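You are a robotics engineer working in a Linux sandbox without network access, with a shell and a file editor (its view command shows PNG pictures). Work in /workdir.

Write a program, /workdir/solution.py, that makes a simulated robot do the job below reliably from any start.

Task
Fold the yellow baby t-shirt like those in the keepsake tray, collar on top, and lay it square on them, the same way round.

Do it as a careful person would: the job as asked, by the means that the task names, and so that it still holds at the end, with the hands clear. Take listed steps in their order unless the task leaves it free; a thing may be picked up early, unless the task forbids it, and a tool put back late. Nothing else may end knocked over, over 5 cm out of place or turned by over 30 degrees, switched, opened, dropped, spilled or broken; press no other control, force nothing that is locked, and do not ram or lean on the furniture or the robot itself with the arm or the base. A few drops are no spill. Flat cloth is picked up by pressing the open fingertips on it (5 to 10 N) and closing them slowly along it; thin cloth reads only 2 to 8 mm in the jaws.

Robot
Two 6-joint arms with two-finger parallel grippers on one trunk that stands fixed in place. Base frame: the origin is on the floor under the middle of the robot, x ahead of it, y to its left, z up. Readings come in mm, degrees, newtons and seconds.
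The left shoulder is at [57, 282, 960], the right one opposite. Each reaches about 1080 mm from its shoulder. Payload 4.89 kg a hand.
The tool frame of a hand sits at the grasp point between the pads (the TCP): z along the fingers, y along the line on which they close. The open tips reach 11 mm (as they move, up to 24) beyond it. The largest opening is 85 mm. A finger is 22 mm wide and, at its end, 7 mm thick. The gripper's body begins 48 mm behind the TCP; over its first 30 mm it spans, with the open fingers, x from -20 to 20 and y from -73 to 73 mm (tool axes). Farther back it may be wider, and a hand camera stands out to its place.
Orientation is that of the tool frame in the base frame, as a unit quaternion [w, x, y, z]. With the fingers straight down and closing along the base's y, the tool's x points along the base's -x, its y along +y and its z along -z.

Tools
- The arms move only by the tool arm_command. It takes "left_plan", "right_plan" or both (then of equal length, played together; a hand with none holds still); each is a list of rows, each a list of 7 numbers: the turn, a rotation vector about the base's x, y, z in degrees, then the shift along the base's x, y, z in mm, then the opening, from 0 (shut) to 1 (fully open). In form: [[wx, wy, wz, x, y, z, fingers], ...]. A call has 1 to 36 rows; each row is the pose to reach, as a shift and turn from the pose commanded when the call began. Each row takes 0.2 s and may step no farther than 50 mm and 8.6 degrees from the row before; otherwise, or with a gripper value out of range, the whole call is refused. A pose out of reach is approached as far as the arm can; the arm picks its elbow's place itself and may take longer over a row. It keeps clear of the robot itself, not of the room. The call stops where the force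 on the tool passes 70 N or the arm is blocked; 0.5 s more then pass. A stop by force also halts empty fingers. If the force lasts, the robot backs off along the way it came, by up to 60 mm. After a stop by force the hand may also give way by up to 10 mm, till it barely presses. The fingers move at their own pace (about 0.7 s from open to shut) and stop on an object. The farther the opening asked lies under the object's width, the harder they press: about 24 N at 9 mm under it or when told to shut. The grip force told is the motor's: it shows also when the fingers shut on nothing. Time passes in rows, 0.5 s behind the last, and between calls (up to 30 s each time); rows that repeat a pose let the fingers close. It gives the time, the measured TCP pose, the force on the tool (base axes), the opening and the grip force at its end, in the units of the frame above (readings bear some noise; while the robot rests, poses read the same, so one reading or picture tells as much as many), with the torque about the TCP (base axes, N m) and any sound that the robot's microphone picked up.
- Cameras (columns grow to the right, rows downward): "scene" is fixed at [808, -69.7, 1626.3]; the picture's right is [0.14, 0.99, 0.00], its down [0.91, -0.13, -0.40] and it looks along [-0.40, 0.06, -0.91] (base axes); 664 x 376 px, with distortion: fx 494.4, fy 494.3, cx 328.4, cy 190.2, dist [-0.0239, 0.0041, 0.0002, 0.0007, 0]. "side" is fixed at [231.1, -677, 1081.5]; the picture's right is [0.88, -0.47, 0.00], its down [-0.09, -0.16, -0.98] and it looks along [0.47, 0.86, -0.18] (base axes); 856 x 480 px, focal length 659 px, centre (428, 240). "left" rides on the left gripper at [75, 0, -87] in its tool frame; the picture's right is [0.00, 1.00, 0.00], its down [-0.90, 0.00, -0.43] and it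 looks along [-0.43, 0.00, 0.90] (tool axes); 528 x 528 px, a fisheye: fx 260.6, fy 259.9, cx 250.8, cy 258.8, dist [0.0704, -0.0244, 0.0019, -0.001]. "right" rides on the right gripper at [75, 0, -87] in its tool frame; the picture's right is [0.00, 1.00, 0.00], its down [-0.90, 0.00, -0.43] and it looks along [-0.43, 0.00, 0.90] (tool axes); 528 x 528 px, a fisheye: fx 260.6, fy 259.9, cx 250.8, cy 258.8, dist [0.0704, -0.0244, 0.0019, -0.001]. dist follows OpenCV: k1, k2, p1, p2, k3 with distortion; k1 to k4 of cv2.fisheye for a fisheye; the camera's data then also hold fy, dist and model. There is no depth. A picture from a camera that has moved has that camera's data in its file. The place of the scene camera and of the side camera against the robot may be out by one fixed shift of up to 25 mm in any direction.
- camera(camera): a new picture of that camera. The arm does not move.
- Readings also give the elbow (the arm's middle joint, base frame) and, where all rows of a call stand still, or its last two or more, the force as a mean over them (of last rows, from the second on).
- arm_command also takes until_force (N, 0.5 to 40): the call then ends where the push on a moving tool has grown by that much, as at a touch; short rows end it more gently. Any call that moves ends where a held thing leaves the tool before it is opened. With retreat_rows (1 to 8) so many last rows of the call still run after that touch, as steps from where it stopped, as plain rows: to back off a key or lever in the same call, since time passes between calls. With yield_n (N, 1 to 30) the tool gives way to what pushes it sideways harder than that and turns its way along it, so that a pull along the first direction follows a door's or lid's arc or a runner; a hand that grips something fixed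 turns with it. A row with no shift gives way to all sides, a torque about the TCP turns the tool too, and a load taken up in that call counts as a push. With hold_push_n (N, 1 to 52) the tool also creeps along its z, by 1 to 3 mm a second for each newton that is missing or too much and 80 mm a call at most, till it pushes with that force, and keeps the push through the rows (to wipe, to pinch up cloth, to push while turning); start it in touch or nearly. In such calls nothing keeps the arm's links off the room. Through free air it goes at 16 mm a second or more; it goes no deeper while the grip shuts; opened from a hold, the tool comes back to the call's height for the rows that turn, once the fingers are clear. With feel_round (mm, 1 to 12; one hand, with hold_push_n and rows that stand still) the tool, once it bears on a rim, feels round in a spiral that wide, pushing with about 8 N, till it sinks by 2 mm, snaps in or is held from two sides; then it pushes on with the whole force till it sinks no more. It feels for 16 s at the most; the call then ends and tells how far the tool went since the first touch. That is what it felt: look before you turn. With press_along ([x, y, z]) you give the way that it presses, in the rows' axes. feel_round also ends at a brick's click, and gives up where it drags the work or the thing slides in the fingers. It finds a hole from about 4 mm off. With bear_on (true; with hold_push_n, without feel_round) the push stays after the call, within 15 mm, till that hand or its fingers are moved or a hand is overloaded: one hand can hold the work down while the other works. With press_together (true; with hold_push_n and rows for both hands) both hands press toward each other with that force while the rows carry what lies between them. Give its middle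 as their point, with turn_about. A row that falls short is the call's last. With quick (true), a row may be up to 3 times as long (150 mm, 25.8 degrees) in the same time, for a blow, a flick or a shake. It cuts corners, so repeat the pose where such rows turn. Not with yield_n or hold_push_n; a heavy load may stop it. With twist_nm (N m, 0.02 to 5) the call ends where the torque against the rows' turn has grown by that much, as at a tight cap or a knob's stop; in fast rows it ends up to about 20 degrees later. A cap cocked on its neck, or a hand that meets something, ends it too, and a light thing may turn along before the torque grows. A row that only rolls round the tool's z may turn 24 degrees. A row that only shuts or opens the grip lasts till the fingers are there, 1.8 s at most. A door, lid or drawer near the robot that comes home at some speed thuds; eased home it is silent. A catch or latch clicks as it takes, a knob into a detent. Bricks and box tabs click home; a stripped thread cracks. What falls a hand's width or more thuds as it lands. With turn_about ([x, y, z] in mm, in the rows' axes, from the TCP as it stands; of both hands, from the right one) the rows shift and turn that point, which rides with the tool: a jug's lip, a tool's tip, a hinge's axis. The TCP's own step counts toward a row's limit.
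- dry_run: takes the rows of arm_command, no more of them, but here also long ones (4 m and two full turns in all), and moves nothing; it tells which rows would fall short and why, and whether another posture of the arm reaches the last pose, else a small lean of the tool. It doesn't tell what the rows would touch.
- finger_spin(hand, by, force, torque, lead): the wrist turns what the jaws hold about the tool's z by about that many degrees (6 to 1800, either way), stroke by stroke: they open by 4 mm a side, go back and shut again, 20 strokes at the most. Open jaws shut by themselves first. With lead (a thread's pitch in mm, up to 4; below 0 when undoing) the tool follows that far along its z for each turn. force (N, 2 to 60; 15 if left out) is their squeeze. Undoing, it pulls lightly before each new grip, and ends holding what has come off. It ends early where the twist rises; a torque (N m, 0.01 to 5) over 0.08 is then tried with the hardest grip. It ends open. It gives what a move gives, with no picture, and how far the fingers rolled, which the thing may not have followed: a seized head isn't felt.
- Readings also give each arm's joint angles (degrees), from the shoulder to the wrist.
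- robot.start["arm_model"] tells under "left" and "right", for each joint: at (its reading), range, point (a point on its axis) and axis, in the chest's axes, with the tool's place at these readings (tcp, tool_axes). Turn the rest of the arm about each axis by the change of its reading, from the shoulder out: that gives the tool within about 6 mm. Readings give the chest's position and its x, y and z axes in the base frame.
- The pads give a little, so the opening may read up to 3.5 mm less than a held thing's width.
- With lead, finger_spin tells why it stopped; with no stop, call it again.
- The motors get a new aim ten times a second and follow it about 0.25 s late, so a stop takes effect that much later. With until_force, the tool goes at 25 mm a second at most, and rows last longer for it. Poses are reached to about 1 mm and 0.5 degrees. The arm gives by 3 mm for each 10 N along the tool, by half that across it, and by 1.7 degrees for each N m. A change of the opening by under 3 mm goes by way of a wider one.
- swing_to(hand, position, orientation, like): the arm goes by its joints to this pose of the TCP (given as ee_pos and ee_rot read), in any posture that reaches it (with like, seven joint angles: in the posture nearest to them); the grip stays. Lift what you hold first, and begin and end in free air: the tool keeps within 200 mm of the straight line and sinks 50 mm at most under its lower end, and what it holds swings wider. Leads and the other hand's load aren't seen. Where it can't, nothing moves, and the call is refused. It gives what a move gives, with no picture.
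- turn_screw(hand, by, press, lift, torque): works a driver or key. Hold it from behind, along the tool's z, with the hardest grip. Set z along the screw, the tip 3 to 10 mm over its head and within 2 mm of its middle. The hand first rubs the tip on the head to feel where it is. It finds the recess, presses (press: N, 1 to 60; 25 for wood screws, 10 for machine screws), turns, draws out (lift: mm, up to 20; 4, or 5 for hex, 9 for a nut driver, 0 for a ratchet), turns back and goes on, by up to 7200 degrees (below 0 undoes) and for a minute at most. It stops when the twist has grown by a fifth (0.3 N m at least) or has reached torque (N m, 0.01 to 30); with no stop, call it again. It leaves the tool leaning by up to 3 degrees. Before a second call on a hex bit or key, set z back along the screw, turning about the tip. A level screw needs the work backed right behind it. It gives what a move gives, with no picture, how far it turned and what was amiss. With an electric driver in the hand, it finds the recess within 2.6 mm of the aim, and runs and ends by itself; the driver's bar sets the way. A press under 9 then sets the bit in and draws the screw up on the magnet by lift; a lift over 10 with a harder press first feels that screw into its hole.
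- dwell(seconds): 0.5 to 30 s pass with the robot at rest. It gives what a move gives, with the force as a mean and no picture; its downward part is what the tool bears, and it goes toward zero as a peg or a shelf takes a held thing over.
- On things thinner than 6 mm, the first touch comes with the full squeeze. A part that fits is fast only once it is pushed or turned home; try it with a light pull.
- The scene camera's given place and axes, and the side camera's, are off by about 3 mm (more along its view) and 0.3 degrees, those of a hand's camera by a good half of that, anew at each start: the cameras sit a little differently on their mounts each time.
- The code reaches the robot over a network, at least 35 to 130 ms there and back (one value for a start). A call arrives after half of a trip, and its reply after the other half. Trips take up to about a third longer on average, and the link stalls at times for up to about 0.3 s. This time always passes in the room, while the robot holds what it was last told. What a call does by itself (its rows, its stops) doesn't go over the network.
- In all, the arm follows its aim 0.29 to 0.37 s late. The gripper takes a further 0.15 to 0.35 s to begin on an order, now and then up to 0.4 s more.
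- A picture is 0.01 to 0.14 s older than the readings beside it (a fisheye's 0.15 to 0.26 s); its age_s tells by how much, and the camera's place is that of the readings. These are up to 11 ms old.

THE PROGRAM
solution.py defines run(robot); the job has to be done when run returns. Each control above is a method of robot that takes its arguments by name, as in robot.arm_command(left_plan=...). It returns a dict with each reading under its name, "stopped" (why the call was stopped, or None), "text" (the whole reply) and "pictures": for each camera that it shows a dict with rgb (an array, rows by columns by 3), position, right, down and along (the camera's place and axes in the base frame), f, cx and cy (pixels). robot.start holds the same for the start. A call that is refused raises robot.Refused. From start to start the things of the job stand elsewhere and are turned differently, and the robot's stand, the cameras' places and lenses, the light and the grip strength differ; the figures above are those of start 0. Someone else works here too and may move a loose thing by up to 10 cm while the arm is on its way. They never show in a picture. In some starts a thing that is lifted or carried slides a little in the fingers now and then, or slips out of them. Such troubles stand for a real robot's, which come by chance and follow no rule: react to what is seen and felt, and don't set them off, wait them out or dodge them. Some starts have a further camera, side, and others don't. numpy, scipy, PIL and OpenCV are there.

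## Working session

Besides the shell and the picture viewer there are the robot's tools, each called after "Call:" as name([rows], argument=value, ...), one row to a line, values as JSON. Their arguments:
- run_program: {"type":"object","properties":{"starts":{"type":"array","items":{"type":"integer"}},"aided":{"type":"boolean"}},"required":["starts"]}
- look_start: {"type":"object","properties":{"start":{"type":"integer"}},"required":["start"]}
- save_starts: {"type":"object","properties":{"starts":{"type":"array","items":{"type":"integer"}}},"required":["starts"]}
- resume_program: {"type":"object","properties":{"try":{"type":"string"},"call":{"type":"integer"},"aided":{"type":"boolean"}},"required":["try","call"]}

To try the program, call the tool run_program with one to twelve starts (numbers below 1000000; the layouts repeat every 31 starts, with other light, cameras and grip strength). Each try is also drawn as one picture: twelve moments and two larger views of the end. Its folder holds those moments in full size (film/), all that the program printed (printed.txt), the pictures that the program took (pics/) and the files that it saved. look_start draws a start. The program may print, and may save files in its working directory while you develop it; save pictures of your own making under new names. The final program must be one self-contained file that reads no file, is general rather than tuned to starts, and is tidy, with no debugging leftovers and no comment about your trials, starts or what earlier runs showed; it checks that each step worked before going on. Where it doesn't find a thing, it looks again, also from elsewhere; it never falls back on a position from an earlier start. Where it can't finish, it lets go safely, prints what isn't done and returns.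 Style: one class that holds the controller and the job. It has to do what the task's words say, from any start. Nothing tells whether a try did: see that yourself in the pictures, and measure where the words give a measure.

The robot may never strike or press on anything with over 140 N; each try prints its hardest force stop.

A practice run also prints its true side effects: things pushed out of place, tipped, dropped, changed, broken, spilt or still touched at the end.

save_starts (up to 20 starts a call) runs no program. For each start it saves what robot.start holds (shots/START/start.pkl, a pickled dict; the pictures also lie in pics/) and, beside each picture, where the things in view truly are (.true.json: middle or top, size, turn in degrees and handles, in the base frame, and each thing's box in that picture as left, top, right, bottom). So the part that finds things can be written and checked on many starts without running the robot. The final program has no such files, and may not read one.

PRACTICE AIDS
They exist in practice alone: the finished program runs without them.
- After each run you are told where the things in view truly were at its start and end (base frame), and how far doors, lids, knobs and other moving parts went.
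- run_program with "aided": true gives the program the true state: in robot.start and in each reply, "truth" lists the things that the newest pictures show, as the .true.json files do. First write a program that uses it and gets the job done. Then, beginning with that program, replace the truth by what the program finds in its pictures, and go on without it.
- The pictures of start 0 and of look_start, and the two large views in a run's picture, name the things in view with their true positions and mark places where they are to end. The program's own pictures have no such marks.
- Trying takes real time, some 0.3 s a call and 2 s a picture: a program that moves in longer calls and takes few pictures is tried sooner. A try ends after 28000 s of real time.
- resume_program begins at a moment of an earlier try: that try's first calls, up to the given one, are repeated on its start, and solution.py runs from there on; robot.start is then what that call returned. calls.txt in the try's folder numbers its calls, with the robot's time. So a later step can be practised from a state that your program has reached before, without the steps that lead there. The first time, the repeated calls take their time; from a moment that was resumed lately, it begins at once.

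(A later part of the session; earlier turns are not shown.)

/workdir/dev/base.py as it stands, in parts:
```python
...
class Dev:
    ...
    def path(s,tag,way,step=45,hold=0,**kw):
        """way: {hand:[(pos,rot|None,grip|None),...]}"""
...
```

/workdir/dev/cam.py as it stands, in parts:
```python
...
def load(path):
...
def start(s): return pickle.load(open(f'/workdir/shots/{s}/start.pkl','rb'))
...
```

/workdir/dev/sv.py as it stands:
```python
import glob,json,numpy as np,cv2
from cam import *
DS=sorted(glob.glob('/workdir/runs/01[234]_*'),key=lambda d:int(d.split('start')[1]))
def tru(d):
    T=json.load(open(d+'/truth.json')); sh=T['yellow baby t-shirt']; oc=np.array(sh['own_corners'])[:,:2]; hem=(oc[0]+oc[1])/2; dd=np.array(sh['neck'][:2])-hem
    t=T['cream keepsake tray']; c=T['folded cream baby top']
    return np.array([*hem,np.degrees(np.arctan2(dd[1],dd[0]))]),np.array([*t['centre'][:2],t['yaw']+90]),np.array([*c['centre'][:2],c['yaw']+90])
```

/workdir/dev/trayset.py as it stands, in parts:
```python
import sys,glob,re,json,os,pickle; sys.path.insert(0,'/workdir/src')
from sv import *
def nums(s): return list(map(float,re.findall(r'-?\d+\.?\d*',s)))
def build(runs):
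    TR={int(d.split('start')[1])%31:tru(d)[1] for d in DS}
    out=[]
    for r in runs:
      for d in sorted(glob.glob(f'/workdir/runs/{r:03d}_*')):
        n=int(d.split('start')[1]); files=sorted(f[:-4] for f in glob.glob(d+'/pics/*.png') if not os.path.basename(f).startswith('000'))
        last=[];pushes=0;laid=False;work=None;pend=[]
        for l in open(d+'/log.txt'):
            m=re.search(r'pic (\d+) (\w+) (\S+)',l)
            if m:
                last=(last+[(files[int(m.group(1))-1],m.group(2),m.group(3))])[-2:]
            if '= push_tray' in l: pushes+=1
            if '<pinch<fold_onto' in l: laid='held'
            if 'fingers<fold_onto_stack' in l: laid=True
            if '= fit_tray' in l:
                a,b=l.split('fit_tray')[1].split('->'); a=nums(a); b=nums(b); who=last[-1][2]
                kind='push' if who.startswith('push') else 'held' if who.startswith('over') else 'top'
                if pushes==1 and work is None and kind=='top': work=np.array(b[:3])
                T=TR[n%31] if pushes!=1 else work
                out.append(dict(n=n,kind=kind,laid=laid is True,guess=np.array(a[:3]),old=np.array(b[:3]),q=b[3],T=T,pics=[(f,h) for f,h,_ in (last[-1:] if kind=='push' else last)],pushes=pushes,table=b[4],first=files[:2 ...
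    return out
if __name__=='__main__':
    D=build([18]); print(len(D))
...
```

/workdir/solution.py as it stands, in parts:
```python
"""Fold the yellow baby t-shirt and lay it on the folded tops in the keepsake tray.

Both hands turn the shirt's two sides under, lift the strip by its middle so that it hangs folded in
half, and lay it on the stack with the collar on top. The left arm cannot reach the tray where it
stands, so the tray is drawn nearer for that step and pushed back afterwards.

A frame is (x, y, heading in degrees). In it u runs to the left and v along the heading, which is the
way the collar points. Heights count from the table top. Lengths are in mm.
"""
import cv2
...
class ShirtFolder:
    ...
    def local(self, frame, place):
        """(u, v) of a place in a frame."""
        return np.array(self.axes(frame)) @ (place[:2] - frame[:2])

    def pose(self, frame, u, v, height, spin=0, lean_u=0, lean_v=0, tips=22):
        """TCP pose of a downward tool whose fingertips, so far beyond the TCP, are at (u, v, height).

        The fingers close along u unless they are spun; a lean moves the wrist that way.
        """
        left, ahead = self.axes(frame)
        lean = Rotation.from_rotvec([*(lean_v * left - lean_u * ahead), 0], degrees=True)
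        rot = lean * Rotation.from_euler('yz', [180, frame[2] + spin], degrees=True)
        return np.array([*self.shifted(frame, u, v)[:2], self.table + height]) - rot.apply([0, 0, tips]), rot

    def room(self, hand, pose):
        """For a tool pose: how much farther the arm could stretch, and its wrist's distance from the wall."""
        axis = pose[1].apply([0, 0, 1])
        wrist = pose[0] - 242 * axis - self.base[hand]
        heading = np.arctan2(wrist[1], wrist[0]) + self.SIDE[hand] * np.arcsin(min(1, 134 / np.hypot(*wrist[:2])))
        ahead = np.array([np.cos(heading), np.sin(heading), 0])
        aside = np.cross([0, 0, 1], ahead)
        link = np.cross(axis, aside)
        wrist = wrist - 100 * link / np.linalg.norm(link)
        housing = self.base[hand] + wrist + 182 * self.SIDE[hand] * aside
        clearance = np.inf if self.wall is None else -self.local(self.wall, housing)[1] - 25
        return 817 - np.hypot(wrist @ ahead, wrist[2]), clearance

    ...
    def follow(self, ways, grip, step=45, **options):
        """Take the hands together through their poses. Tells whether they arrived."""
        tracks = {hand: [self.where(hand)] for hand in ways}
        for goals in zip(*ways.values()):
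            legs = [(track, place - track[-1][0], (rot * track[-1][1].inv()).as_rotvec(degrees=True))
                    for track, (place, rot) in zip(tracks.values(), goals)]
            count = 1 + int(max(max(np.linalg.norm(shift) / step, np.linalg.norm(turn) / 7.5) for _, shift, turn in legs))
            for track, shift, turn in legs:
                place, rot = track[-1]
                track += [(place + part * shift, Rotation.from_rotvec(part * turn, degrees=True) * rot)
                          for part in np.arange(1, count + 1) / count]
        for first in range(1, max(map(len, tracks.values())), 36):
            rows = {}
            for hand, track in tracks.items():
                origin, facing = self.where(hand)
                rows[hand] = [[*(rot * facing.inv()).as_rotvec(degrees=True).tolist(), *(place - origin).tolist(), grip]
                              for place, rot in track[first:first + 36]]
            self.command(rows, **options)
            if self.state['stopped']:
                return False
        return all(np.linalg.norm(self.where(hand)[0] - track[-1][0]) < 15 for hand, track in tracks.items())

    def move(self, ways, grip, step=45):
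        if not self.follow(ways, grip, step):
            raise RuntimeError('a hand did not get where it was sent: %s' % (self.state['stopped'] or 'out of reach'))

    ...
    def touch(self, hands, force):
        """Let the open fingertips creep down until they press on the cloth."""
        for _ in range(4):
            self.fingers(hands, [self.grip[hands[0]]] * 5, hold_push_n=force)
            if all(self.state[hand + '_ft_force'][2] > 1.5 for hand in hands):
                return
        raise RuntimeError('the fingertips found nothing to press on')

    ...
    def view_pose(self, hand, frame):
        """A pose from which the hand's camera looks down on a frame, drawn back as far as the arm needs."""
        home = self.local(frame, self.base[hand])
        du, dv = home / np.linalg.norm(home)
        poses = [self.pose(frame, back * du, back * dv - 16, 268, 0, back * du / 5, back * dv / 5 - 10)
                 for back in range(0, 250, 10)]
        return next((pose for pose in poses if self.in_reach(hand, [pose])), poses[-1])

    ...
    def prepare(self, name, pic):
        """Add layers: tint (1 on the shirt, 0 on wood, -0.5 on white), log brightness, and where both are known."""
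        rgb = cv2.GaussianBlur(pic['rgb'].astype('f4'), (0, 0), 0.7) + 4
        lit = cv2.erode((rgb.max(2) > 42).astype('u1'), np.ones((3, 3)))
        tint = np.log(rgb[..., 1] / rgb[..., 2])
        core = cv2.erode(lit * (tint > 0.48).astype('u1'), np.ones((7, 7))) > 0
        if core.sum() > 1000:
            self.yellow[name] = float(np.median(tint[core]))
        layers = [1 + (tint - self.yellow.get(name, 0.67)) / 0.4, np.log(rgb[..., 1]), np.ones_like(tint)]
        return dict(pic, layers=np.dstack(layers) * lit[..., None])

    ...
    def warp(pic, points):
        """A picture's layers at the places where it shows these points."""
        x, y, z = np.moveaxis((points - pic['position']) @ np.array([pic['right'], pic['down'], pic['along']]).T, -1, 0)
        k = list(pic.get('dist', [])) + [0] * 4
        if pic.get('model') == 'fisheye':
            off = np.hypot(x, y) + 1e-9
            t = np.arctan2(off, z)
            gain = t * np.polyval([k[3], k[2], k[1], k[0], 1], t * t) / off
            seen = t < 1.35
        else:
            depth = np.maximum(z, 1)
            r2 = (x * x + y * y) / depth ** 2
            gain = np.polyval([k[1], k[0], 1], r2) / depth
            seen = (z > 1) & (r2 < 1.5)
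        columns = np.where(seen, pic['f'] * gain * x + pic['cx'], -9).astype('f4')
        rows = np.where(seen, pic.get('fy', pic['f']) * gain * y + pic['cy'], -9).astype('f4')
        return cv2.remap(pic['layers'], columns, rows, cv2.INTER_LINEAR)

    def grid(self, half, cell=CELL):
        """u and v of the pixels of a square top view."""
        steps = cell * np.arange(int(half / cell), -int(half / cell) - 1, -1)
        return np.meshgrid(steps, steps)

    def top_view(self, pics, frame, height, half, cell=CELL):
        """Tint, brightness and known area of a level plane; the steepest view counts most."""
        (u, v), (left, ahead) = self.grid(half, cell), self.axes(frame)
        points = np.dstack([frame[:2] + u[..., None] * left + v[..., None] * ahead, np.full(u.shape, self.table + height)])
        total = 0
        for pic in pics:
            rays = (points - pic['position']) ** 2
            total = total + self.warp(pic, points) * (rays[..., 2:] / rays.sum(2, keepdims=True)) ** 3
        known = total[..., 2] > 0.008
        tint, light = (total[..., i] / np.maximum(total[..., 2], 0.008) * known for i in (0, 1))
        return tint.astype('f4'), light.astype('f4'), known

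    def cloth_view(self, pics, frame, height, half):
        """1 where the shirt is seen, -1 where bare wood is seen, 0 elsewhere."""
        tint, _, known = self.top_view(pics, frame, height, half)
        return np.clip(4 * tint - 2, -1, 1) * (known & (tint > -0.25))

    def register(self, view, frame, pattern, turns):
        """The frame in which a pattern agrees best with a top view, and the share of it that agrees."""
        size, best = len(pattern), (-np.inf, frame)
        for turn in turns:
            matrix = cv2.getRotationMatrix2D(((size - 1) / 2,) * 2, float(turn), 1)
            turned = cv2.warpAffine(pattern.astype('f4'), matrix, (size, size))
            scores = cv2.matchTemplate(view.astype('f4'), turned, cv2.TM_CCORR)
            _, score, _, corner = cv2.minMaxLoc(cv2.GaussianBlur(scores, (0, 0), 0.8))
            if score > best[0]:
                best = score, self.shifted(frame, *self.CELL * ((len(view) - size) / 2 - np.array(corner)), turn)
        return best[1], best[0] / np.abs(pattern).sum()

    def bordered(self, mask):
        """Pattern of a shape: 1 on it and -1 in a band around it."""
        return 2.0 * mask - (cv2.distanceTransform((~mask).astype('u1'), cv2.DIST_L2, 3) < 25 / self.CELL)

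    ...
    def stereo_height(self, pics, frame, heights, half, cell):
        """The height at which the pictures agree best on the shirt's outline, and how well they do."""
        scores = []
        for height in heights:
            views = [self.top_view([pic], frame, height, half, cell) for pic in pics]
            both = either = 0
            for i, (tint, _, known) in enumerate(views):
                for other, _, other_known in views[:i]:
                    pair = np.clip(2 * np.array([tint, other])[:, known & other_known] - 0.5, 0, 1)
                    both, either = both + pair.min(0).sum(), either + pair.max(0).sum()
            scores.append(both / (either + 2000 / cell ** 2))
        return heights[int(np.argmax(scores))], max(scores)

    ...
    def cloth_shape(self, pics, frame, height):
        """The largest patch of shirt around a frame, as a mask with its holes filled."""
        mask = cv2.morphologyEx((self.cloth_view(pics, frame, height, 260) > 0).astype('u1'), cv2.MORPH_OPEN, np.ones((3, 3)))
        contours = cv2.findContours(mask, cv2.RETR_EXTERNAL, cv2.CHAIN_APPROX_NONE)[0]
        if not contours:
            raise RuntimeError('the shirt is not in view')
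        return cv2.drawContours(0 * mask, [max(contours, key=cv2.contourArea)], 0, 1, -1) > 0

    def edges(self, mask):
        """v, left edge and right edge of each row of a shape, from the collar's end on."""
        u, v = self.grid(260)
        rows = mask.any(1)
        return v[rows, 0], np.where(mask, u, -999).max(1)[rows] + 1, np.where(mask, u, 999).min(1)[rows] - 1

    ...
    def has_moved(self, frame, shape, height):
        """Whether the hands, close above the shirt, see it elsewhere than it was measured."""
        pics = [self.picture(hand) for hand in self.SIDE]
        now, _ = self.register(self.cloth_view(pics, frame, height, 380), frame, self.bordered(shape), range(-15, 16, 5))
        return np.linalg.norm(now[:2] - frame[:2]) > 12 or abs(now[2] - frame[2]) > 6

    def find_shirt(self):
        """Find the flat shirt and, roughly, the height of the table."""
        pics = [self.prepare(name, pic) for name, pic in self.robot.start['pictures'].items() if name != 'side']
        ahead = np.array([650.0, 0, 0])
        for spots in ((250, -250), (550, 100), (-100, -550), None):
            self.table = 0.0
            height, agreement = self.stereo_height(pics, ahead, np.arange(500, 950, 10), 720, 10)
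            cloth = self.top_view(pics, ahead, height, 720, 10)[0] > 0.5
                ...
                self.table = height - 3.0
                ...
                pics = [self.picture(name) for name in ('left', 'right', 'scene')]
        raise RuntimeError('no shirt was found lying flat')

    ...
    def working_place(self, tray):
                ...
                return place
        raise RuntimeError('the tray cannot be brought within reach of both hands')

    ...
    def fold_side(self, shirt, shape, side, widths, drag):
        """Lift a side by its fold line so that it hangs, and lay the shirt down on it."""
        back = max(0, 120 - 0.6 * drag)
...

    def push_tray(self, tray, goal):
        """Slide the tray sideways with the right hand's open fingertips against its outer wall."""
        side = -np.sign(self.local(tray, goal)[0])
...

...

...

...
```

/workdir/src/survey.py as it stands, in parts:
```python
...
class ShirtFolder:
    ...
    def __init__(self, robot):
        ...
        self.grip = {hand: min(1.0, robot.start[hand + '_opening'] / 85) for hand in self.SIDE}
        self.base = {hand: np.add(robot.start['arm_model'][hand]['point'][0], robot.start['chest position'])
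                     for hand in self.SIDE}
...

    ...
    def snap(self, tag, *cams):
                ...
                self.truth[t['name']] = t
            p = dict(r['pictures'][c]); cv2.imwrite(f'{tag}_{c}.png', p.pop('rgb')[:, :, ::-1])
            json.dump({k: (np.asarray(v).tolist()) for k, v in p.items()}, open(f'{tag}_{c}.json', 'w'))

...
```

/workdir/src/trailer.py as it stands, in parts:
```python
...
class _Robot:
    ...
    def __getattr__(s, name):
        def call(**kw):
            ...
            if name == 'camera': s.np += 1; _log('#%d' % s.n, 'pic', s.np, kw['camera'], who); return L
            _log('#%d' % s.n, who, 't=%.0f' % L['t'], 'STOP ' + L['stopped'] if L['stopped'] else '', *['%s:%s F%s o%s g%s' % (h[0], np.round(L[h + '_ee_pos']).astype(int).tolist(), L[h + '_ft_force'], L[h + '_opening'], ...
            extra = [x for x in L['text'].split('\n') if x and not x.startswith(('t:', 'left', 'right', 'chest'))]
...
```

View /workdir/pics/a.png

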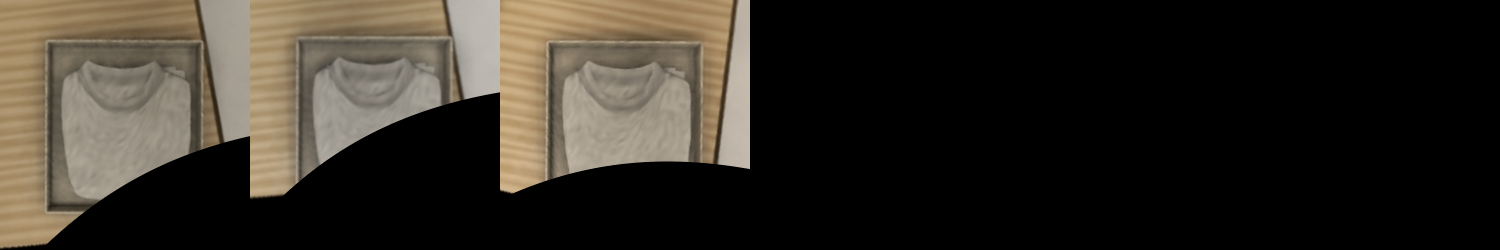

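```bash
cd /workdir && cp src/main.py src/main_v2.py && cp src/trailer.py src/trailer_v2.py && cat > src/main.py <<'EOF'
"""Fold the yellow baby t-shirt and lay it on the folded tops in the keepsake tray.

Both hands turn the shirt's two sides under, lift the strip by its middle so that it hangs folded in
half, and lay it on the stack with the collar on top. A tray that stands out of the left arm's reach
is drawn nearer for that step and pushed back afterwards.

A frame is (x, y, heading in degrees). In it u runs to the left and v along the heading, which is the
way the collar points. Heights count from the table top. Lengths are in mm.
"""
import cv2
import numpy as np
from scipy.spatial.transform import Rotation


class ShirtFolder:
    SIDE = {'left': 1, 'right': -1}
    CELL = 2.0                      # size of a pixel in the top views
    HALF_OUTLINE = [(133, -174), (134, 25), (171, 14), (213, 85), (60, 164), (47, 175), (20, 164)]
    FOLD = 73                       # distance of the side folds from the shirt's middle
    TRAY = (99, 109)                # half width and half length of the tray
    RIM, STACK = 25, 44             # heights of the tray's rim and of the stack in it
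    # v, height over the stack and lean of the hands as they lay the hanging shirt down
    LAYING = [(94, 205, -30), (94, 172, -30), (19, 87, -30), (-40, 32, -32), (-64, 16, -35)]

    def __init__(self, robot):
        self.robot = robot
        self.state = robot.start
        self.grip = {hand: min(1.0, robot.start[hand + '_opening'] / 85) for hand in self.SIDE}
        self.base = {hand: np.add(robot.start['arm_model'][hand]['point'][0], robot.start['chest position'])
                     for hand in self.SIDE}
        self.yellow = {}            # the shirt's tint in each camera
        self.pics = []              # the last pictures from above the shirt and from above the tray
        self.table = 0.0            # z of the table top
        self.wall = None            # frame on the table's back edge, heading into the wall
        self.shirt = self.tray = None
        self.home = None            # where the tray stood before it was pushed
        self.folded = set()         # the sides that lie turned under

    # ---- geometry ----

    @staticmethod
    def axes(frame):
        angle = np.radians(frame[2])
        return np.array([-np.sin(angle), np.cos(angle)]), np.array([np.cos(angle), np.sin(angle)])

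    @staticmethod
    def agree(frame, other, distance, turn):
        return np.linalg.norm(frame[:2] - other[:2]) < distance and abs(frame[2] - other[2]) < turn

    def shifted(self, frame, u, v, turn=0.0):
        left, ahead = self.axes(frame)
        return np.array([*(frame[:2] + u * left + v * ahead), frame[2] + turn])

    def along_wall(self, place, distance):
        return place + [*(distance * self.axes(self.wall)[0]), 0]

    def local(self, frame, place):
        """(u, v) of a place in a frame."""
        return np.array(self.axes(frame)) @ (place[:2] - frame[:2])

    def pose(self, frame, u, v, height, spin=0, lean_u=0, lean_v=0, tips=22):
        """TCP pose of a downward tool whose fingertips, so far beyond the TCP, are at (u, v, height).

        The fingers close along u unless they are spun; a lean moves the wrist that way.
        """
        left, ahead = self.axes(frame)
        lean = Rotation.from_rotvec([*(lean_v * left - lean_u * ahead), 0], degrees=True)
        rot = lean * Rotation.from_euler('yz', [180, frame[2] + spin], degrees=True)
        return np.array([*self.shifted(frame, u, v)[:2], self.table + height]) - rot.apply([0, 0, tips]), rot

    def room(self, hand, pose):
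        """For a tool pose: how much farther the arm could stretch, and its wrist's distance from the wall."""
        side, axis = self.SIDE[hand], pose[1].apply([0, 0, 1])
        wrist = pose[0] - 242 * axis - self.base[hand]
        heading = np.arctan2(wrist[1], wrist[0]) + side * np.arcsin(min(1, 134 / np.hypot(*wrist[:2])))
        ahead = np.array([np.cos(heading), np.sin(heading), 0])
        aside = np.cross([0, 0, 1], ahead)
        link = np.cross(axis, aside)
        wrist = wrist - 100 * link / np.linalg.norm(link)
        housing = self.base[hand] + wrist + 182 * side * aside
        clearance = np.inf if self.wall is None else -self.local(self.wall, housing)[1] - 25
        return 817 - np.hypot(wrist @ ahead, wrist[2]), clearance

    def in_reach(self, hand, poses):
        return all(22 < self.room(hand, pose)[0] < 655 for pose in poses)

    # ---- motion ----

    def where(self, hand):
        w, x, y, z = self.state[hand + '_ee_rot']
        return np.array(self.state[hand + '_ee_pos'], float), Rotation.from_quat([x, y, z, w])

    def holds(self, hand):
        return self.grip[hand] == 0 and self.state[hand + '_opening'] > 1.2

    def command(self, rows, **options):
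        self.state = self.robot.arm_command(**{hand + '_plan': plan for hand, plan in rows.items()}, **options)
        self.grip.update({hand: plan[-1][6] for hand, plan in rows.items()})

    def fingers(self, hands, openings, **options):
        self.command({hand: [[0, 0, 0, 0, 0, 0, opening] for opening in openings] for hand in hands}, **options)

    @staticmethod
    def part(ways, start, stop):
        return {hand: way[start:stop] for hand, way in ways.items()}

    def follow(self, ways, grip, step=45, **options):
        """Take the hands together through their poses. Tells whether they arrived."""
        tracks = {hand: [self.where(hand)] for hand in ways}
        for goals in zip(*ways.values()):
            legs = [(track, place - track[-1][0], (rot * track[-1][1].inv()).as_rotvec(degrees=True))
                    for track, (place, rot) in zip(tracks.values(), goals)]
            count = 1 + int(max(max(np.linalg.norm(shift) / step, np.linalg.norm(turn) / 7.5)
                                for _, shift, turn in legs))
            for track, shift, turn in legs:
                place, rot = track[-1]
                track += [(place + share * shift, Rotation.from_rotvec(share * turn, degrees=True) * rot)
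                          for share in np.arange(1, count + 1) / count]
        for first in range(1, max(map(len, tracks.values())), 36):
            rows = {}
            for hand, track in tracks.items():
                origin, facing = self.where(hand)
                rows[hand] = [np.r_[(rot * facing.inv()).as_rotvec(degrees=True), place - origin, grip].tolist()
                              for place, rot in track[first:first + 36]]
            self.command(rows, **options)
            if self.state['stopped'] or not all(self.arrived(hand, track[:first + 36][-1])
                                                for hand, track in tracks.items()):
                return False
        return True

    def arrived(self, hand, pose):
        return np.linalg.norm(self.where(hand)[0] - pose[0]) < 15

    def move(self, ways, grip):
        if not self.follow(ways, grip):
            raise RuntimeError('a hand did not get where it was sent: %s' % (self.state['stopped'] or 'out of reach'))

    def carry(self, ways, step):
        """Move with the cloth in both hands. Tells whether they arrived with it."""
        return self.follow(ways, 0.0, step) and all(map(self.holds, self.SIDE))

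    def touch(self, hands, force):
        """Let the open fingertips creep down until they press on the cloth."""
        for _ in range(4):
            self.fingers(hands, [self.grip[hands[0]]] * 5, hold_push_n=force)
            if all(self.state[hand + '_ft_force'][2] > 1.5 for hand in hands):
                return
        raise RuntimeError('the fingertips found nothing to press on')

    def pinch(self, opening, force):
        """Press on the cloth and close the fingertips along it; a hand that comes up empty tries again."""
        hands = list(self.SIDE)
        for extra in (0, 1, 2):
            push = min(10, force + extra)
            self.touch(hands, push)
            self.fingers(hands, [opening, opening, 0.66 * opening, 0.33 * opening, 0, 0], hold_push_n=push)
            hands = [hand for hand in hands if not self.holds(hand)]
            if not hands:
                return
            self.command({hand: [[0, 0, 0, 0, 0, 10, grip] for grip in (0, 0, opening, opening)] for hand in hands})
        raise RuntimeError('the fingers did not catch the cloth')

    def withdraw(self):
        """Open the fingers, slide them out along their length, and take the hands up and apart."""
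        opening = max(0.25, *self.grip.values())
        self.fingers(self.SIDE, [opening] * 3)
        ways = {}
        for hand, side in self.SIDE.items():
            place, rot = self.where(hand)
            back = place - rot.apply([0, 0, 60])
            above = np.r_[back[:2], max(back[2], self.table + 220)]
            ways[hand] = [(back, rot), (self.along_wall(above, 60 * side), rot)]
        self.follow(ways, opening)

    def let_go(self):
        """Lower what the hands hold until it rests, and take them clear."""
        if any(map(self.holds, self.SIDE)):
            poses = {hand: self.where(hand) for hand in self.SIDE}
            drop = max(0, min(place[2] for place, _ in poses.values()) - self.table - 45)
            self.follow({hand: [(place - [0, 0, drop], rot)] for hand, (place, rot) in poses.items()}, 0.0,
                        until_force=5)
        if self.wall is not None:
            self.withdraw()

    def view_pose(self, hand, frame):
        """A pose from which the hand's camera looks down on a frame, drawn back as far as the arm needs."""
        home = self.local(frame, self.base[hand])
        du, dv = home / np.linalg.norm(home)
        poses = [self.pose(frame, back * du, back * dv - 16, 268, 0, back * du / 5, back * dv / 5 - 10)
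                 for back in range(0, 250, 10)]
        return next((pose for pose in poses if self.in_reach(hand, [pose])), poses[-1])

    def look(self, left, right):
        """Take pictures from above these two frames."""
        self.move({'left': [self.view_pose('left', left)], 'right': [self.view_pose('right', right)]}, 1.0)
        self.pics = [self.picture(hand) for hand in self.SIDE]

    # ---- pictures ----

    def prepare(self, name, pic):
        """Add layers: tint (1 on the shirt, 0 on wood, -0.5 on white), log brightness, and where both are known."""
        rgb = cv2.GaussianBlur(pic['rgb'].astype('f4'), (0, 0), 0.7) + 4
        lit = cv2.erode((rgb.max(2) > 42).astype('u1'), np.ones((3, 3)))
        tint = np.log(rgb[..., 1] / rgb[..., 2])
        core = cv2.erode(lit * (tint > 0.48).astype('u1'), np.ones((7, 7))) > 0
        if core.sum() > 1000:
            self.yellow[name] = float(np.median(tint[core]))
        layers = [1 + (tint - self.yellow.get(name, 0.67)) / 0.4, np.log(rgb[..., 1]), np.ones_like(tint)]
        return dict(pic, layers=np.dstack(layers) * lit[..., None])

    def picture(self, name):
        return self.prepare(name, self.robot.camera(camera=name)['pictures'][name])

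    @staticmethod
    def warp(pic, points):
        """A picture's layers at the places where it shows these points."""
        axes = np.array([pic['right'], pic['down'], pic['along']])
        x, y, z = np.moveaxis((points - pic['position']) @ axes.T, -1, 0)
        k = list(pic.get('dist', [])) + [0] * 4
        if pic.get('model') == 'fisheye':
            off = np.hypot(x, y) + 1e-9
            t = np.arctan2(off, z)
            gain = t * np.polyval([k[3], k[2], k[1], k[0], 1], t * t) / off
            seen = t < 1.35
        else:
            depth = np.maximum(z, 1)
            r2 = (x * x + y * y) / depth ** 2
            gain = np.polyval([k[1], k[0], 1], r2) / depth
            seen = (z > 1) & (r2 < 1.5)
        columns = np.where(seen, pic['f'] * gain * x + pic['cx'], -9).astype('f4')
        rows = np.where(seen, pic.get('fy', pic['f']) * gain * y + pic['cy'], -9).astype('f4')
        return cv2.remap(pic['layers'], columns, rows, cv2.INTER_LINEAR)

    @staticmethod
    def grid(half, cell=CELL):
        """u and v of the pixels of a square top view."""
        steps = cell * np.arange(int(half / cell), -int(half / cell) - 1, -1)
        return np.meshgrid(steps, steps)

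    def top_view(self, pics, frame, height, half, cell=CELL):
        """Tint, brightness and known area of a level plane; the steepest view counts most."""
        (u, v), (left, ahead) = self.grid(half, cell), self.axes(frame)
        plan = frame[:2] + u[..., None] * left + v[..., None] * ahead
        points = np.dstack([plan, np.full(u.shape, self.table + height)])
        total = 0
        for pic in pics:
            rays = (points - pic['position']) ** 2
            total = total + self.warp(pic, points) * (rays[..., 2:] / rays.sum(2, keepdims=True)) ** 3
        known = total[..., 2] > 0.008
        tint, light = (total[..., i] / np.maximum(total[..., 2], 0.008) * known for i in (0, 1))
        return tint.astype('f4'), light.astype('f4'), known

    def cloth_view(self, pics, frame, height, half):
        """1 where the shirt is seen, -1 where bare wood is seen, 0 elsewhere."""
        tint, _, known = self.top_view(pics, frame, height, half)
        return np.clip(4 * tint - 2, -1, 1) * (known & (tint > -0.25))

    def register(self, view, frame, pattern, turns):
        """The frame in which a pattern agrees best with a top view, and the share of it that agrees."""
        size, best = len(pattern), (-np.inf, frame)
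        for turn in turns:
            matrix = cv2.getRotationMatrix2D(((size - 1) / 2,) * 2, float(turn), 1)
            turned = cv2.warpAffine(pattern.astype('f4'), matrix, (size, size))
            scores = cv2.matchTemplate(view.astype('f4'), turned, cv2.TM_CCORR)
            _, score, _, corner = cv2.minMaxLoc(cv2.GaussianBlur(scores, (0, 0), 0.8))
            if score > best[0]:
                best = score, self.shifted(frame, *self.CELL * ((len(view) - size) / 2 - np.array(corner)), turn)
        return best[1], best[0] / np.abs(pattern).sum()

    def bordered(self, mask):
        """Pattern of a shape: 1 on it and -1 in a band around it."""
        return 2.0 * mask - (cv2.distanceTransform((~mask).astype('u1'), cv2.DIST_L2, 3) < 25 / self.CELL)

    def flat_shape(self):
        mask = np.zeros(self.grid(260)[0].shape, 'u1')
        outline = np.array(self.HALF_OUTLINE + [(-u, v) for u, v in self.HALF_OUTLINE[::-1]])
        return cv2.fillPoly(mask, [np.round(16 * (260 - outline) / self.CELL).astype('i4')], 1, shift=4) > 0

    def cloth_shape(self, pics, frame, height):
        """The largest patch of shirt around a frame, as a mask with its holes filled."""
        cloth = (self.cloth_view(pics, frame, height, 260) > 0).astype('u1')
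        cloth = cv2.morphologyEx(cloth, cv2.MORPH_OPEN, np.ones((3, 3)))
        contours = cv2.findContours(cloth, cv2.RETR_EXTERNAL, cv2.CHAIN_APPROX_NONE)[0]
        return cv2.drawContours(0 * cloth, sorted(contours, key=cv2.contourArea)[-1:], -1, 1, -1) > 0

    def edges(self, mask):
        """v, left edge and right edge of each row of a shape, from the collar's end on."""
        u, v = self.grid(260)
        rows = mask.any(1)
        return v[rows, 0], np.where(mask, u, -999).max(1)[rows] + 1, np.where(mask, u, 999).min(1)[rows] - 1

    def stereo_height(self, frame, heights, half, cell):
        """The height at which the pictures agree best on the shirt's outline, and how well they do."""
        scores = []
        for height in heights:
            views = [self.top_view([pic], frame, height, half, cell) for pic in self.pics]
            both = either = 0
            for i, (tint, _, known) in enumerate(views):
                for other, _, other_known in views[:i]:
                    pair = np.clip(2 * np.array([tint, other])[:, known & other_known] - 0.5, 0, 1)
                    both, either = both + pair.min(0).sum(), either + pair.max(0).sum()
            scores.append(both / (either + 2000 / cell ** 2))
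        return heights[int(np.argmax(scores))], max(scores)

    def fit_shirt(self, frame, pattern, turns):
        frame, _ = self.register(self.cloth_view(self.pics, frame, 5, 420), frame, pattern, turns)
        return self.register(self.cloth_view(self.pics, frame, 5, 280), frame, pattern, np.arange(-4, 4.1, 0.5))

    def fit_tray(self, pic, frame, reach):
        """Fit the tray's thin bright rim and pale inside within reach of a frame."""
        u, v = self.grid(180)
        outside = np.maximum(abs(u) - self.TRAY[0], abs(v) - self.TRAY[1])
        rim = (abs(outside) < 2) - 0.5 * (abs(abs(outside + 1) - 6) < 2)
        area = (outside < 0) - 2.0 * ((outside > 0) & (outside < 25))
        for half, turns in ((180 + reach, np.arange(-40, 41, 2)), (192, np.arange(-2, 2.1, 0.5))):
            tint, light, known = self.top_view([pic], frame, self.RIM, half)
            lines = cv2.morphologyEx(light - 0.4 * tint, cv2.MORPH_TOPHAT, np.ones((5, 5)))
            pale = np.clip(-12 * cv2.GaussianBlur(tint, (0, 0), 2) - 2, -1, 1)
            view = np.dstack([np.clip(16 * lines - 0.5, 0, 1), pale]) * (known & (tint < 0.5))[..., None]
            frame, agreement = self.register(view, frame, np.dstack([rim, 0.02 * area]), turns)
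        return frame, agreement

    def fit_box(self, pic, frame, height):
        """Frame, width and length of the folded shirt; it has no size if it is not in view."""
        for _ in range(3):
            v, left, right = self.edges(self.cloth_shape([pic], frame, height))
            if len(v) < 30:
                return frame, 0, 0
            body = slice(len(v) // 6, len(v) - len(v) // 12)
            slope, offset = np.polyfit(v[body], (left + right)[body] / 2, 1)
            middle = (v[0] + v[-1]) / 2
            frame = self.shifted(frame, offset + slope * middle, middle, np.degrees(np.arctan(slope)))
        return frame, left.max() - right.min(), v[0] - v[-1] + self.CELL

    # ---- finding things ----

    def find_shirt(self):
        """Find the flat shirt and, roughly, the height of the table, if need be from several places."""
        self.pics = [self.prepare(name, pic) for name, pic in self.robot.start['pictures'].items() if name != 'side']
        ahead = np.array([650.0, 0, 0])
        level = max(self.where(hand)[0][2] for hand in self.SIDE)
        for spots in (None, (250, -250), (550, 100), (-100, -550)):
            self.table = 0.0
            if spots:
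                self.follow({hand: [self.pose(ahead, u, -120, level, lean_v=-10)]
                             for hand, u in zip(self.SIDE, spots)}, 1.0)
                self.pics = [self.picture(name) for name in ('left', 'right', 'scene')]
            height, agreement = self.stereo_height(ahead, np.arange(500, 950, 10), 720, 10)
            cloth = self.top_view(self.pics, ahead, height, 720, 10)[0] > 0.5
            if agreement > 0.4 and cloth.sum() > 300:
                self.table = height - 3.0
                rough = self.shifted(ahead, *(np.median(axis[cloth]) for axis in self.grid(720, 10)))
                self.look(rough, self.shifted(rough, -380, 0))
                self.table += self.stereo_height(rough, np.arange(-24, 31, 2), 320, 4)[0] - 3
                self.shirt, agreement = self.fit_shirt(rough, self.bordered(self.flat_shape()), range(-180, 180, 6))
                if agreement > 0.7:
                    return
        raise RuntimeError('no shirt was found lying flat')

    def survey(self, place_more=lambda: True):
        """Look at shirt and tray from above, if need be from several places, until all is placed."""
        for u, v in ((0, 0), (40, -80), (-110, 0), (100, 30)):
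            spot = self.shifted(self.tray, u, v)
            gap = max(0, 260 - self.local(self.tray, self.shirt)[0])
            self.look(self.shifted(self.shirt, u + gap, v), spot)
            tray, agreement = self.fit_tray(self.pics[1], spot, 200)
            if agreement > 0.2:
                self.tray = tray
                if self.agree(tray, spot, 160, 38) and place_more():
                    return
        raise RuntimeError('the shirt or the tray was not seen lying as it should')

    def place_wall(self):
        frame = self.shifted(self.shirt, 0, 290)
        tint, _, known = self.top_view(self.pics, frame, 0, 420)
        u, v = self.grid(260)
        edge = -np.sign(v) * (abs(v) < 30) * (abs(u) < 250)
        wall, agreement = self.register(np.clip(8 * tint + 2, -1, 1) * known, frame, edge, range(-30, 31))
        if agreement > 0.6:
            self.wall = wall
        return agreement > 0.6

    def place_by_half(self, side):
        """Place the shirt by the outline of one half, whatever the other looks like."""
        outward = side * self.grid(260)[0]
        shape = self.flat_shape() & ((outward < self.FOLD) | (side not in self.folded))
        shirt, agreement = self.fit_shirt(self.shirt, self.bordered(shape) * (outward > -30), range(-32, 33, 4))
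        if agreement > 0.6:
            self.shirt = shirt
        return agreement > 0.6

    def place_strip(self):
        strip, width, length = self.fit_box(self.pics[0], self.shirt, 12)
        neat = 115 < width < 195 and 305 < length < 385
        if neat:
            self.shirt = strip
        return neat

    def shirt_has_moved(self, height):
        """Whether the hands, close above the shirt, see it elsewhere than it was measured."""
        pattern = self.bordered(self.cloth_shape(self.pics, self.shirt, height))
        view = self.cloth_view([self.picture(hand) for hand in self.SIDE], self.shirt, height, 380)
        return not self.agree(self.register(view, self.shirt, pattern, range(-15, 16, 5))[0], self.shirt, 16, 7)

    def tray_has_moved(self):
        """Whether the right hand, close above the tray, sees it clearly elsewhere. If so it is placed there."""
        pic = self.picture('right')
        (_, here), (tray, there) = (self.fit_tray(pic, self.tray, reach) for reach in (4, 130))
        moved = there > max(0.2, here + 0.04)
        if moved:
            self.tray = tray
        return moved

    # ---- checks ----

    def lies_under(self, side):
        """Whether the shirt ends on that side in a straight fold at the right place."""
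        v, left, right = self.edges(self.cloth_shape(self.pics, self.shirt, 8))
        edge = (left if side > 0 else -right)[(v > -150) & (v < 130)]
        return np.sum(abs(edge - self.FOLD) < 25) * self.CELL > 265

    def check_stack(self):
        """The collar's ribs must not be on the near half of the stack, since the shirt's collar will lie far."""
        _, light, known = self.top_view(self.pics[1:], self.tray, self.STACK, 90)
        u, v = self.grid(90)
        detail = abs(cv2.GaussianBlur(light, (0, 0), 0.8) - cv2.GaussianBlur(light, (0, 0), 3))
        detail *= cv2.erode(known.astype('u1'), np.ones((21, 21))) * (abs(u) < 45)
        near, far = (detail[abs(v - middle) < 18].sum() for middle in (-38, 38))
        if near > 2 * far > 0:
            raise RuntimeError('the tops in the tray lie the other way round')

    def check_packet(self):
        """The shirt must match the stack, with the star of its chest showing on the half away from the collar."""
        height = self.STACK + 20
        packet, width, length = self.fit_box(self.pics[1], self.tray, height)
        if not (125 < width < 200 and 145 < length < 215):
            raise RuntimeError('what lies on the stack measures %.0f by %.0f mm' % (width, length))
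        if not self.agree(packet, self.tray, 22, 12):
            raise RuntimeError('the shirt does not lie square on the stack')
        tint, _, known = self.top_view(self.pics[1:], packet, height, 60)
        if np.mean((known & (tint < 0.3))[self.grid(60)[1] < 0]) < 0.08:
            raise RuntimeError('the collar end does not lie on top')

    # ---- turning the sides under ----

    def side_poses(self, hand, side, way):
        """Poses of a hand on a side's fold line for a way of (outward, height, share of tilt, drag), or None.

        The left hand takes the shoulder and the right one the hem, leaning as reach and wall demand.
        """
        u, v, tilt = (self.FOLD - 2, 132, 0) if hand == 'left' else (self.FOLD + 2, -145, 30)
        for lean in sorted(range(-30, 31, 2), key=abs):
            poses = [self.pose(self.along_wall(self.shirt, drag), side * (u + outward), v, height,
                               lean_u=side * share * tilt, lean_v=lean) for outward, height, share, drag in way]
            if all(self.room(hand, pose)[1] > 10 for pose in poses) and self.in_reach(hand, poses):
                return poses
        return None

    def plan_side(self, side, shake_out):
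        """Both hands' ways for one side, and how far they drag the shirt to the left.

        The left side is dragged until there is room for the tray and the left hand reaches the other side.
        To shake the other side out, the shirt is lifted until all of it hangs.
        """
        gap = self.local(self.wall, self.shirt)[0] - self.local(self.wall, self.working_place())[0]
        for drag in max(25, 240 - gap) + np.arange(0, 200, 10) if side > 0 else [0]:
            other_side = self.pose(self.along_wall(self.shirt, drag), -98, 132, 68, lean_v=-12)
            if side > 0 and not self.in_reach('left', [other_side]):
                continue
            back = max(0, 120 - 0.6 * drag)
            approach = [(0, 148, 0, 0), (0, 53, 0, 0), (0, 14, 0, 0), (-10, 28, 0, 0), (-0.45 * back, 93, 0, 0)]
            hanging = [(-back - 150, 290, 0, 0)] if shake_out else []
            laying = [(-back, 138, 0.3, 0), (15 - back, 118, 0.7, 0), (58 - back, 63, 1, 0), (93 - back, 28, 1, 0),
                      (0, 13, 1, drag), (22, 68, 1, drag), (15, 148, 0, drag)]
            ways = {hand: self.side_poses(hand, side, approach + hanging + laying) for hand in self.SIDE}
            if all(ways.values()):
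                return ways, drag
        raise RuntimeError('the hands have no room to fold the side')

    def turn_under(self, side, shake_out):
        """Lift a side by its fold line so that it hangs, and lay the shirt down on it."""
        for looks_left in (2, 1, 0):
            ways, drag = self.plan_side(side, shake_out)
            self.move(self.part(ways, 0, 2), 0.35)
            if not (looks_left and self.shirt_has_moved(6)):
                break
            self.move(self.part(ways, 0, 1), 0.35)
            self.survey(lambda: self.place_by_half(side))
        self.move(self.part(ways, 2, 3), 0.35)
        self.pinch(0.35, 7)
        error = self.where('right')[0][2] - 26.3 - self.table       # shut on cloth, the TCP stands that high
        self.table += error
        ways = {hand: [(place + [0, 0, error], rot) for place, rot in way] for hand, way in ways.items()}
        if not self.carry(self.part(ways, 3, -2), 22):
            self.follow(self.part(ways, -3, -2), 0.0, 22)
        self.fingers(self.SIDE, [0.25] * 3)
        self.move(self.part(ways, -2, None), 0.25)
        self.shirt = self.along_wall(self.shirt, drag)

    def fold_sides(self):
        """Turn the sides under in turn. One that comes out badly is shaken out from the other and done again."""
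        side, neat = 1, True
        for _ in range(6):
            self.turn_under(side, shake_out=not neat)
            self.survey(lambda: self.place_by_half(-side))
            neat = self.lies_under(side)
            self.folded = self.folded | {side} if neat else self.folded - {side}
            if len(self.folded) == 2:
                return
            side = -side
        raise RuntimeError('the sides did not stay under')

    # ---- moving the tray ----

    def reaches_over(self, tray):
        return self.in_reach('left', self.laying_ways(tray)['left'])

    def working_place(self):
        """The nearest place along the wall where the left hand reaches over the tray with some room to spare."""
        for distance in range(0, 400, 10):
            place = self.along_wall(self.tray, distance)
            if self.reaches_over(self.shifted(place, -10, 0)):
                return place
        raise RuntimeError('the tray cannot be brought within reach of both hands')

    def push_tray(self, goal):
        """Slide the tray sideways with the right hand's open fingertips against its outer wall."""
        tray, side = self.tray, -np.sign(self.local(self.tray, goal)[0])

        def pose(frame, gap, height):
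            return self.pose(frame, side * (self.TRAY[0] + 15 + gap), offset, height, 90, 30, tips=0)

        for offset in (0, -8, -16, -24):
            if self.in_reach('right', [pose(tray, 20, 75)]):
                break
        aside = self.view_pose('left', self.along_wall(goal if side < 0 else tray, 470))
        self.move({'left': [aside], 'right': [pose(tray, 20 * side, 190)]}, 1.0)
        if self.tray_has_moved():
            return
        if self.home is None:
            self.home = tray
        self.move({'right': [pose(tray, 20, 75)]}, 1.0)
        if self.follow({'right': [pose(tray, 20, 22)]}, 1.0, until_force=8):
            self.follow({'right': [pose(tray, 0, 22), pose(goal, 0, 22)]}, 1.0, until_force=20)
            self.tray = goal
        place, rot = self.where('right')
        free = self.along_wall(place, 12 * side)
        self.move({'right': [(free, rot), (free + [0, 0, 60], rot), pose(self.tray, 20 * side, 190)]}, 1.0)

    def return_tray(self):
        for _ in range(4):
            if abs(self.local(self.tray, self.home)[0]) < 14:
                break
            self.push_tray(self.home)
            self.survey()
        if not self.agree(self.tray, self.home, 35, 15):
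            raise RuntimeError('it stands %.0f mm from its place' % np.linalg.norm((self.tray - self.home)[:2]))

    # ---- laying the shirt on the stack ----

    def middle_ways(self, frame, way, apart=48):
        """Poses of both hands across the strip for a way of (v, height, lean). Near the trunk they lean less."""
        ways = {hand: [] for hand in self.SIDE}
        for hand, side in self.SIDE.items():
            for v, height, wanted in way:
                for lean in range(wanted, 16):
                    place, rot = self.pose(frame, apart * side, v, height, -90 * side, 6 + 7 * side, lean)
                    if (place - rot.apply([0, 0, 242]))[0] > 340:
                        break
                ways[hand].append((place, rot))
        return ways

    def laying_ways(self, tray):
        return self.middle_ways(tray, [(v, self.STACK + height, lean) for v, height, lean in self.LAYING])

    def lift_strip(self, wary):
        """Lift the strip by its middle, so that it hangs folded in half. Tells whether it does."""
        above = self.middle_ways(self.shirt, [(9, 168, 0)], apart=108)
        ways = self.middle_ways(self.shirt, [(9, 68, 0), (9, 16, 0), (9, 180, -10), (15, 245, -30)])
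        self.move({hand: above[hand] + ways[hand][:1] for hand in self.SIDE}, 0.65)
        if not (wary and self.shirt_has_moved(12)):
            self.move(self.part(ways, 1, 2), 0.65)
            self.pinch(0.65, 9)
            if self.carry(self.part(ways, 2, None), 30):
                return True
            self.follow(self.part(ways, 1, 2), 0.0, 30)
        self.withdraw()
        return False

    def lay_down(self):
        """Carry the hanging shirt over the stack and draw it down onto it, the collar's half uppermost."""
        held = self.carry(self.part(self.laying_ways(self.tray), 0, 1), 30)
        if held and self.tray_has_moved():
            if not self.reaches_over(self.tray):
                raise RuntimeError('the tray was moved out of reach')
            held = self.carry(self.part(self.laying_ways(self.tray), 0, 1), 30)
        if not held:
            raise RuntimeError('the shirt did not get over the tray in both hands')
        if self.carry(self.part(self.laying_ways(self.tray), 1, None), 20):
            self.withdraw()
        else:
            self.let_go()
        self.survey()
        self.check_packet()

    def stack_shirt(self):
        if not self.place_strip():
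            self.survey(self.place_strip)
        for attempt in range(7):
            if not self.reaches_over(self.tray):
                self.push_tray(self.working_place())
            else:
                self.check_stack()
                if self.lift_strip(wary=attempt < 4):
                    self.lay_down()
                    return
            self.survey(self.place_strip)
        raise RuntimeError('the shirt could not be lifted with the tray in reach')

    # ---- the job ----

    def find_things(self):
        self.find_shirt()
        self.tray = self.shifted(self.shirt, -380, 0)       # only where to look first
        self.survey(lambda: self.place_wall() and self.place_by_half(1))

    def attempt(self, steps):
        """Run named steps in order. At one that fails, let go and print what is left. Tells whether all worked."""
        for number, (_, step) in enumerate(steps):
            try:
                step()
            except (RuntimeError, self.robot.Refused) as trouble:
                print('Not done: %s (%s).' % (', '.join(name for name, _ in steps[number:]), trouble))
                self.let_go()
                return False
        return True

    def run(self):
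        stacked = self.attempt([('finding the shirt and the tray', self.find_things),
                                ('folding the sides under', self.fold_sides),
                                ('laying the shirt square on the stack', self.stack_shirt)])
        returned = self.home is None or self.attempt([('putting the tray back', self.return_tray)])
        if stacked and returned and self.attempt([('leaving the shirt square on the stack', self.check_packet)]):
            print('The shirt lies folded on the stack.')


def run(robot):
    ShirtFolder(robot).run()
EOF
python3 -m py_compile src/main.py; awk 'length>120{print FILENAME": "FNR}' src/main.py; wc -l src/main.py; python3 -m pyflakes src/main.py 2>&1 | head
```

```text
648 src/main.py
python3.13: No module named pyflakes
```

```bash
cd /workdir/dev && cat > t7.py <<'EOF'
import sys,time; sys.path.insert(0,'/workdir/src')
from trayset import *
from main import ShirtFolder
from multiprocessing import Pool
class R: start=start(0)
def one(d):
    cv2.setNumThreads(1)
    files=sorted(f[:-4] for f in glob.glob(d+'/pics/*.png') if not os.path.basename(f).startswith('000'))
    S=ShirtFolder(R); hist=[]; out=[d[-3:]]; k=0; qs=[]
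    reg=S.register
    def spy(*a): r=reg(*a); qs.append(r[1]); return r
    S.register=spy; laid=False; t0=time.time()
    for l in open(d+'/log.txt'):
        m=re.search(r'pic (\d+) (\w+) (\S+)',l)
        if m: hist.append(S.prepare(m.group(2),load(files[int(m.group(1))-1]))); who=m.group(3)
        if 'fingers<fold_onto_stack' in l: laid=True
        if '= fit_shirt' in l and S.shirt is None: S.shirt=np.array(nums(l.split('->')[1])[:3])
        if '= fold_side' in l: S.shirt=S.along_wall(S.shirt,nums(l.split('fold_side')[1])[4])
        if '= fit_tray' in l:
            a=nums(l.split('fit_tray')[1]); S.table=a[-1]
            if who.startswith('look'):
                S.pics=hist[-2:]; S.tray,q=S.fit_tray(S.pics[1],np.array(a[:3]),200); out.append('T%.2f'%q); k+=1
                if k==1:
                    old=S.shirt; S.place_wall(); out.append('w%.2f'%qs[-1]); S.place_by_half(1); out.append('h%.2f %s'%(qs[-1],np.r_[S.local(old,S.shirt),S.shirt[2]-old[2]].round().astype(int)))
                if k in(2,3):
                    s=1 if k==2 else -1; S.place_by_half(-s); out.append('h%.2f'%qs[-1])
                    v,le,ri=S.edges(S.cloth_shape(S.pics,S.shirt,8)); e=(le if s>0 else -ri)[(v>-150)&(v<130)]
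                    out.append('%s[%d..%d]'%(S.lies_under(s),e.min(),e.max())); S.folded.add(s)
                if k>=3 and not laid: out.append('s%d'%S.place_strip()); S.check_stack()
                if laid:
                    try: S.check_packet(); p=S.fit_box(S.pics[1],S.tray,64)[0]; tint,_,known=S.top_view(S.pics[1:],p,64,60); out.append('ok%.2f'%np.mean((known&(tint<.3))[S.grid(60)[1]<0]))
                    except RuntimeError as e: out.append(str(e))
            else:
                S.picture=lambda n:hist[-1]; t=S.tray; m0=S.tray_has_moved(); S.tray=S.shifted(t,30,-20,4); m1=S.tray_has_moved(); out.append('m%d%d(%.0f)'%(m0,m1,np.linalg.norm(S.tray[:2]-t[:2]))); S.tray=t
    return ' '.join(out)+' %.0fs'%(time.time()-t0)
if __name__=='__main__':
    with Pool(2) as p:
        for r in p.imap(one,sorted(glob.glob('/workdir/runs/018_*'))): print(r)
EOF
python3 t7.py
```

```text
124 T0.49 w0.96 h0.92 [-2  0  0] T0.53 h0.91 True[65..71] T0.53 h0.88 True[59..75] s1 m01(1) T0.55 s1 m01(2) T0.40 ok0.28 m01(1) T0.38 ok0.27 5s
125 T0.52 w0.96 h0.92 [0 0 0] T0.52 h0.91 True[67..71] T0.50 h0.88 True[63..71] s1 m01(1) T0.49 s1 m01(2) T0.34 ok0.24 m01(4) T0.35 ok0.25 5s
126 T0.50 w0.96 h0.91 [-2  2  0] T0.50 h0.91 True[65..67] T0.53 h0.88 True[57..71] s1 m01(3) T0.52 s1 m01(2) T0.32 ok0.27 m01(2) T0.33 ok0.27 6s
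127 T0.51 w0.92 h0.91 [0 0 0] T0.53 h0.90 True[67..71] T0.54 h0.86 True[63..69] s1 m01(3) T0.55 s1 m01(4) T0.38 ok0.27 m01(4) T0.39 ok0.28 6s
128 T0.35 w0.97 h0.90 [-6  4  1] T0.52 h0.91 True[59..67] T0.48 h0.86 True[47..71] s1 m01(3) T0.53 s1 m01(3) T0.41 ok0.26 m01(3) T0.36 ok0.26 6s
129 T0.51 w0.94 h0.91 [0 2 0] T0.53 h0.91 True[65..71] T0.53 h0.88 True[65..71] s1 m01(1) T0.54 s1 m01(1) T0.40 ok0.25 m01(1) T0.38 ok0.25 6s
130 T0.49 w0.95 h0.92 [-2  0  0] T0.52 h0.91 True[65..71] T0.49 h0.88 True[63..73] s1 m01(3) T0.48 s1 m01(2) T0.34 ok0.23 m01(4) T0.33 ok0.23 6s
132 T0.48 w0.97 h0.92 [0 0 0] T0.51 h0.90 True[57..71] T0.50 h0.87 True[57..69] s1 m01(4) T0.53 s1 m01(3) T0.40 ok0.28 m01(3) T0.36 ok0.28 T0.29 ok0.30 T0.34 ok0.27 7s
141 T0.55 w0.96 h0.92 [2 0 0] T0.54 h0.91 True[61..71] T0.56 h0.88 True[61..73] s1 m01(3) T0.54 s1 m01(4) T0.34 ok0.26 m01(5) T0.42 ok0.27 5s
143 T0.52 w0.96 h0.91 [2 0 0] T0.52 h0.91 True[63..71] T0.56 h0.87 True[61..71] s1 m01(7) T0.52 s1 m01(3) T0.38 ok0.26 m11(8) T0.35 ok0.25 5s
144 T0.50 w0.92 h0.92 [ 2 -2  0] T0.50 h0.91 True[69..71] T0.47 h0.88 True[65..73] s1 m01(4) T0.53 s1 m01(1) T0.31 ok0.28 m01(6) T0.30 ok0.28 T0.31 ok0.30 6s
149 T0.46 w0.93 h0.90 [ 4 -2  1] T0.46 h0.91 True[71..75] T0.49 h0.89 True[67..73] s1 m01(3) T0.53 s1 m01(1) T0.36 ok0.24 m01(1) T0.31 ok0.24 6s
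```

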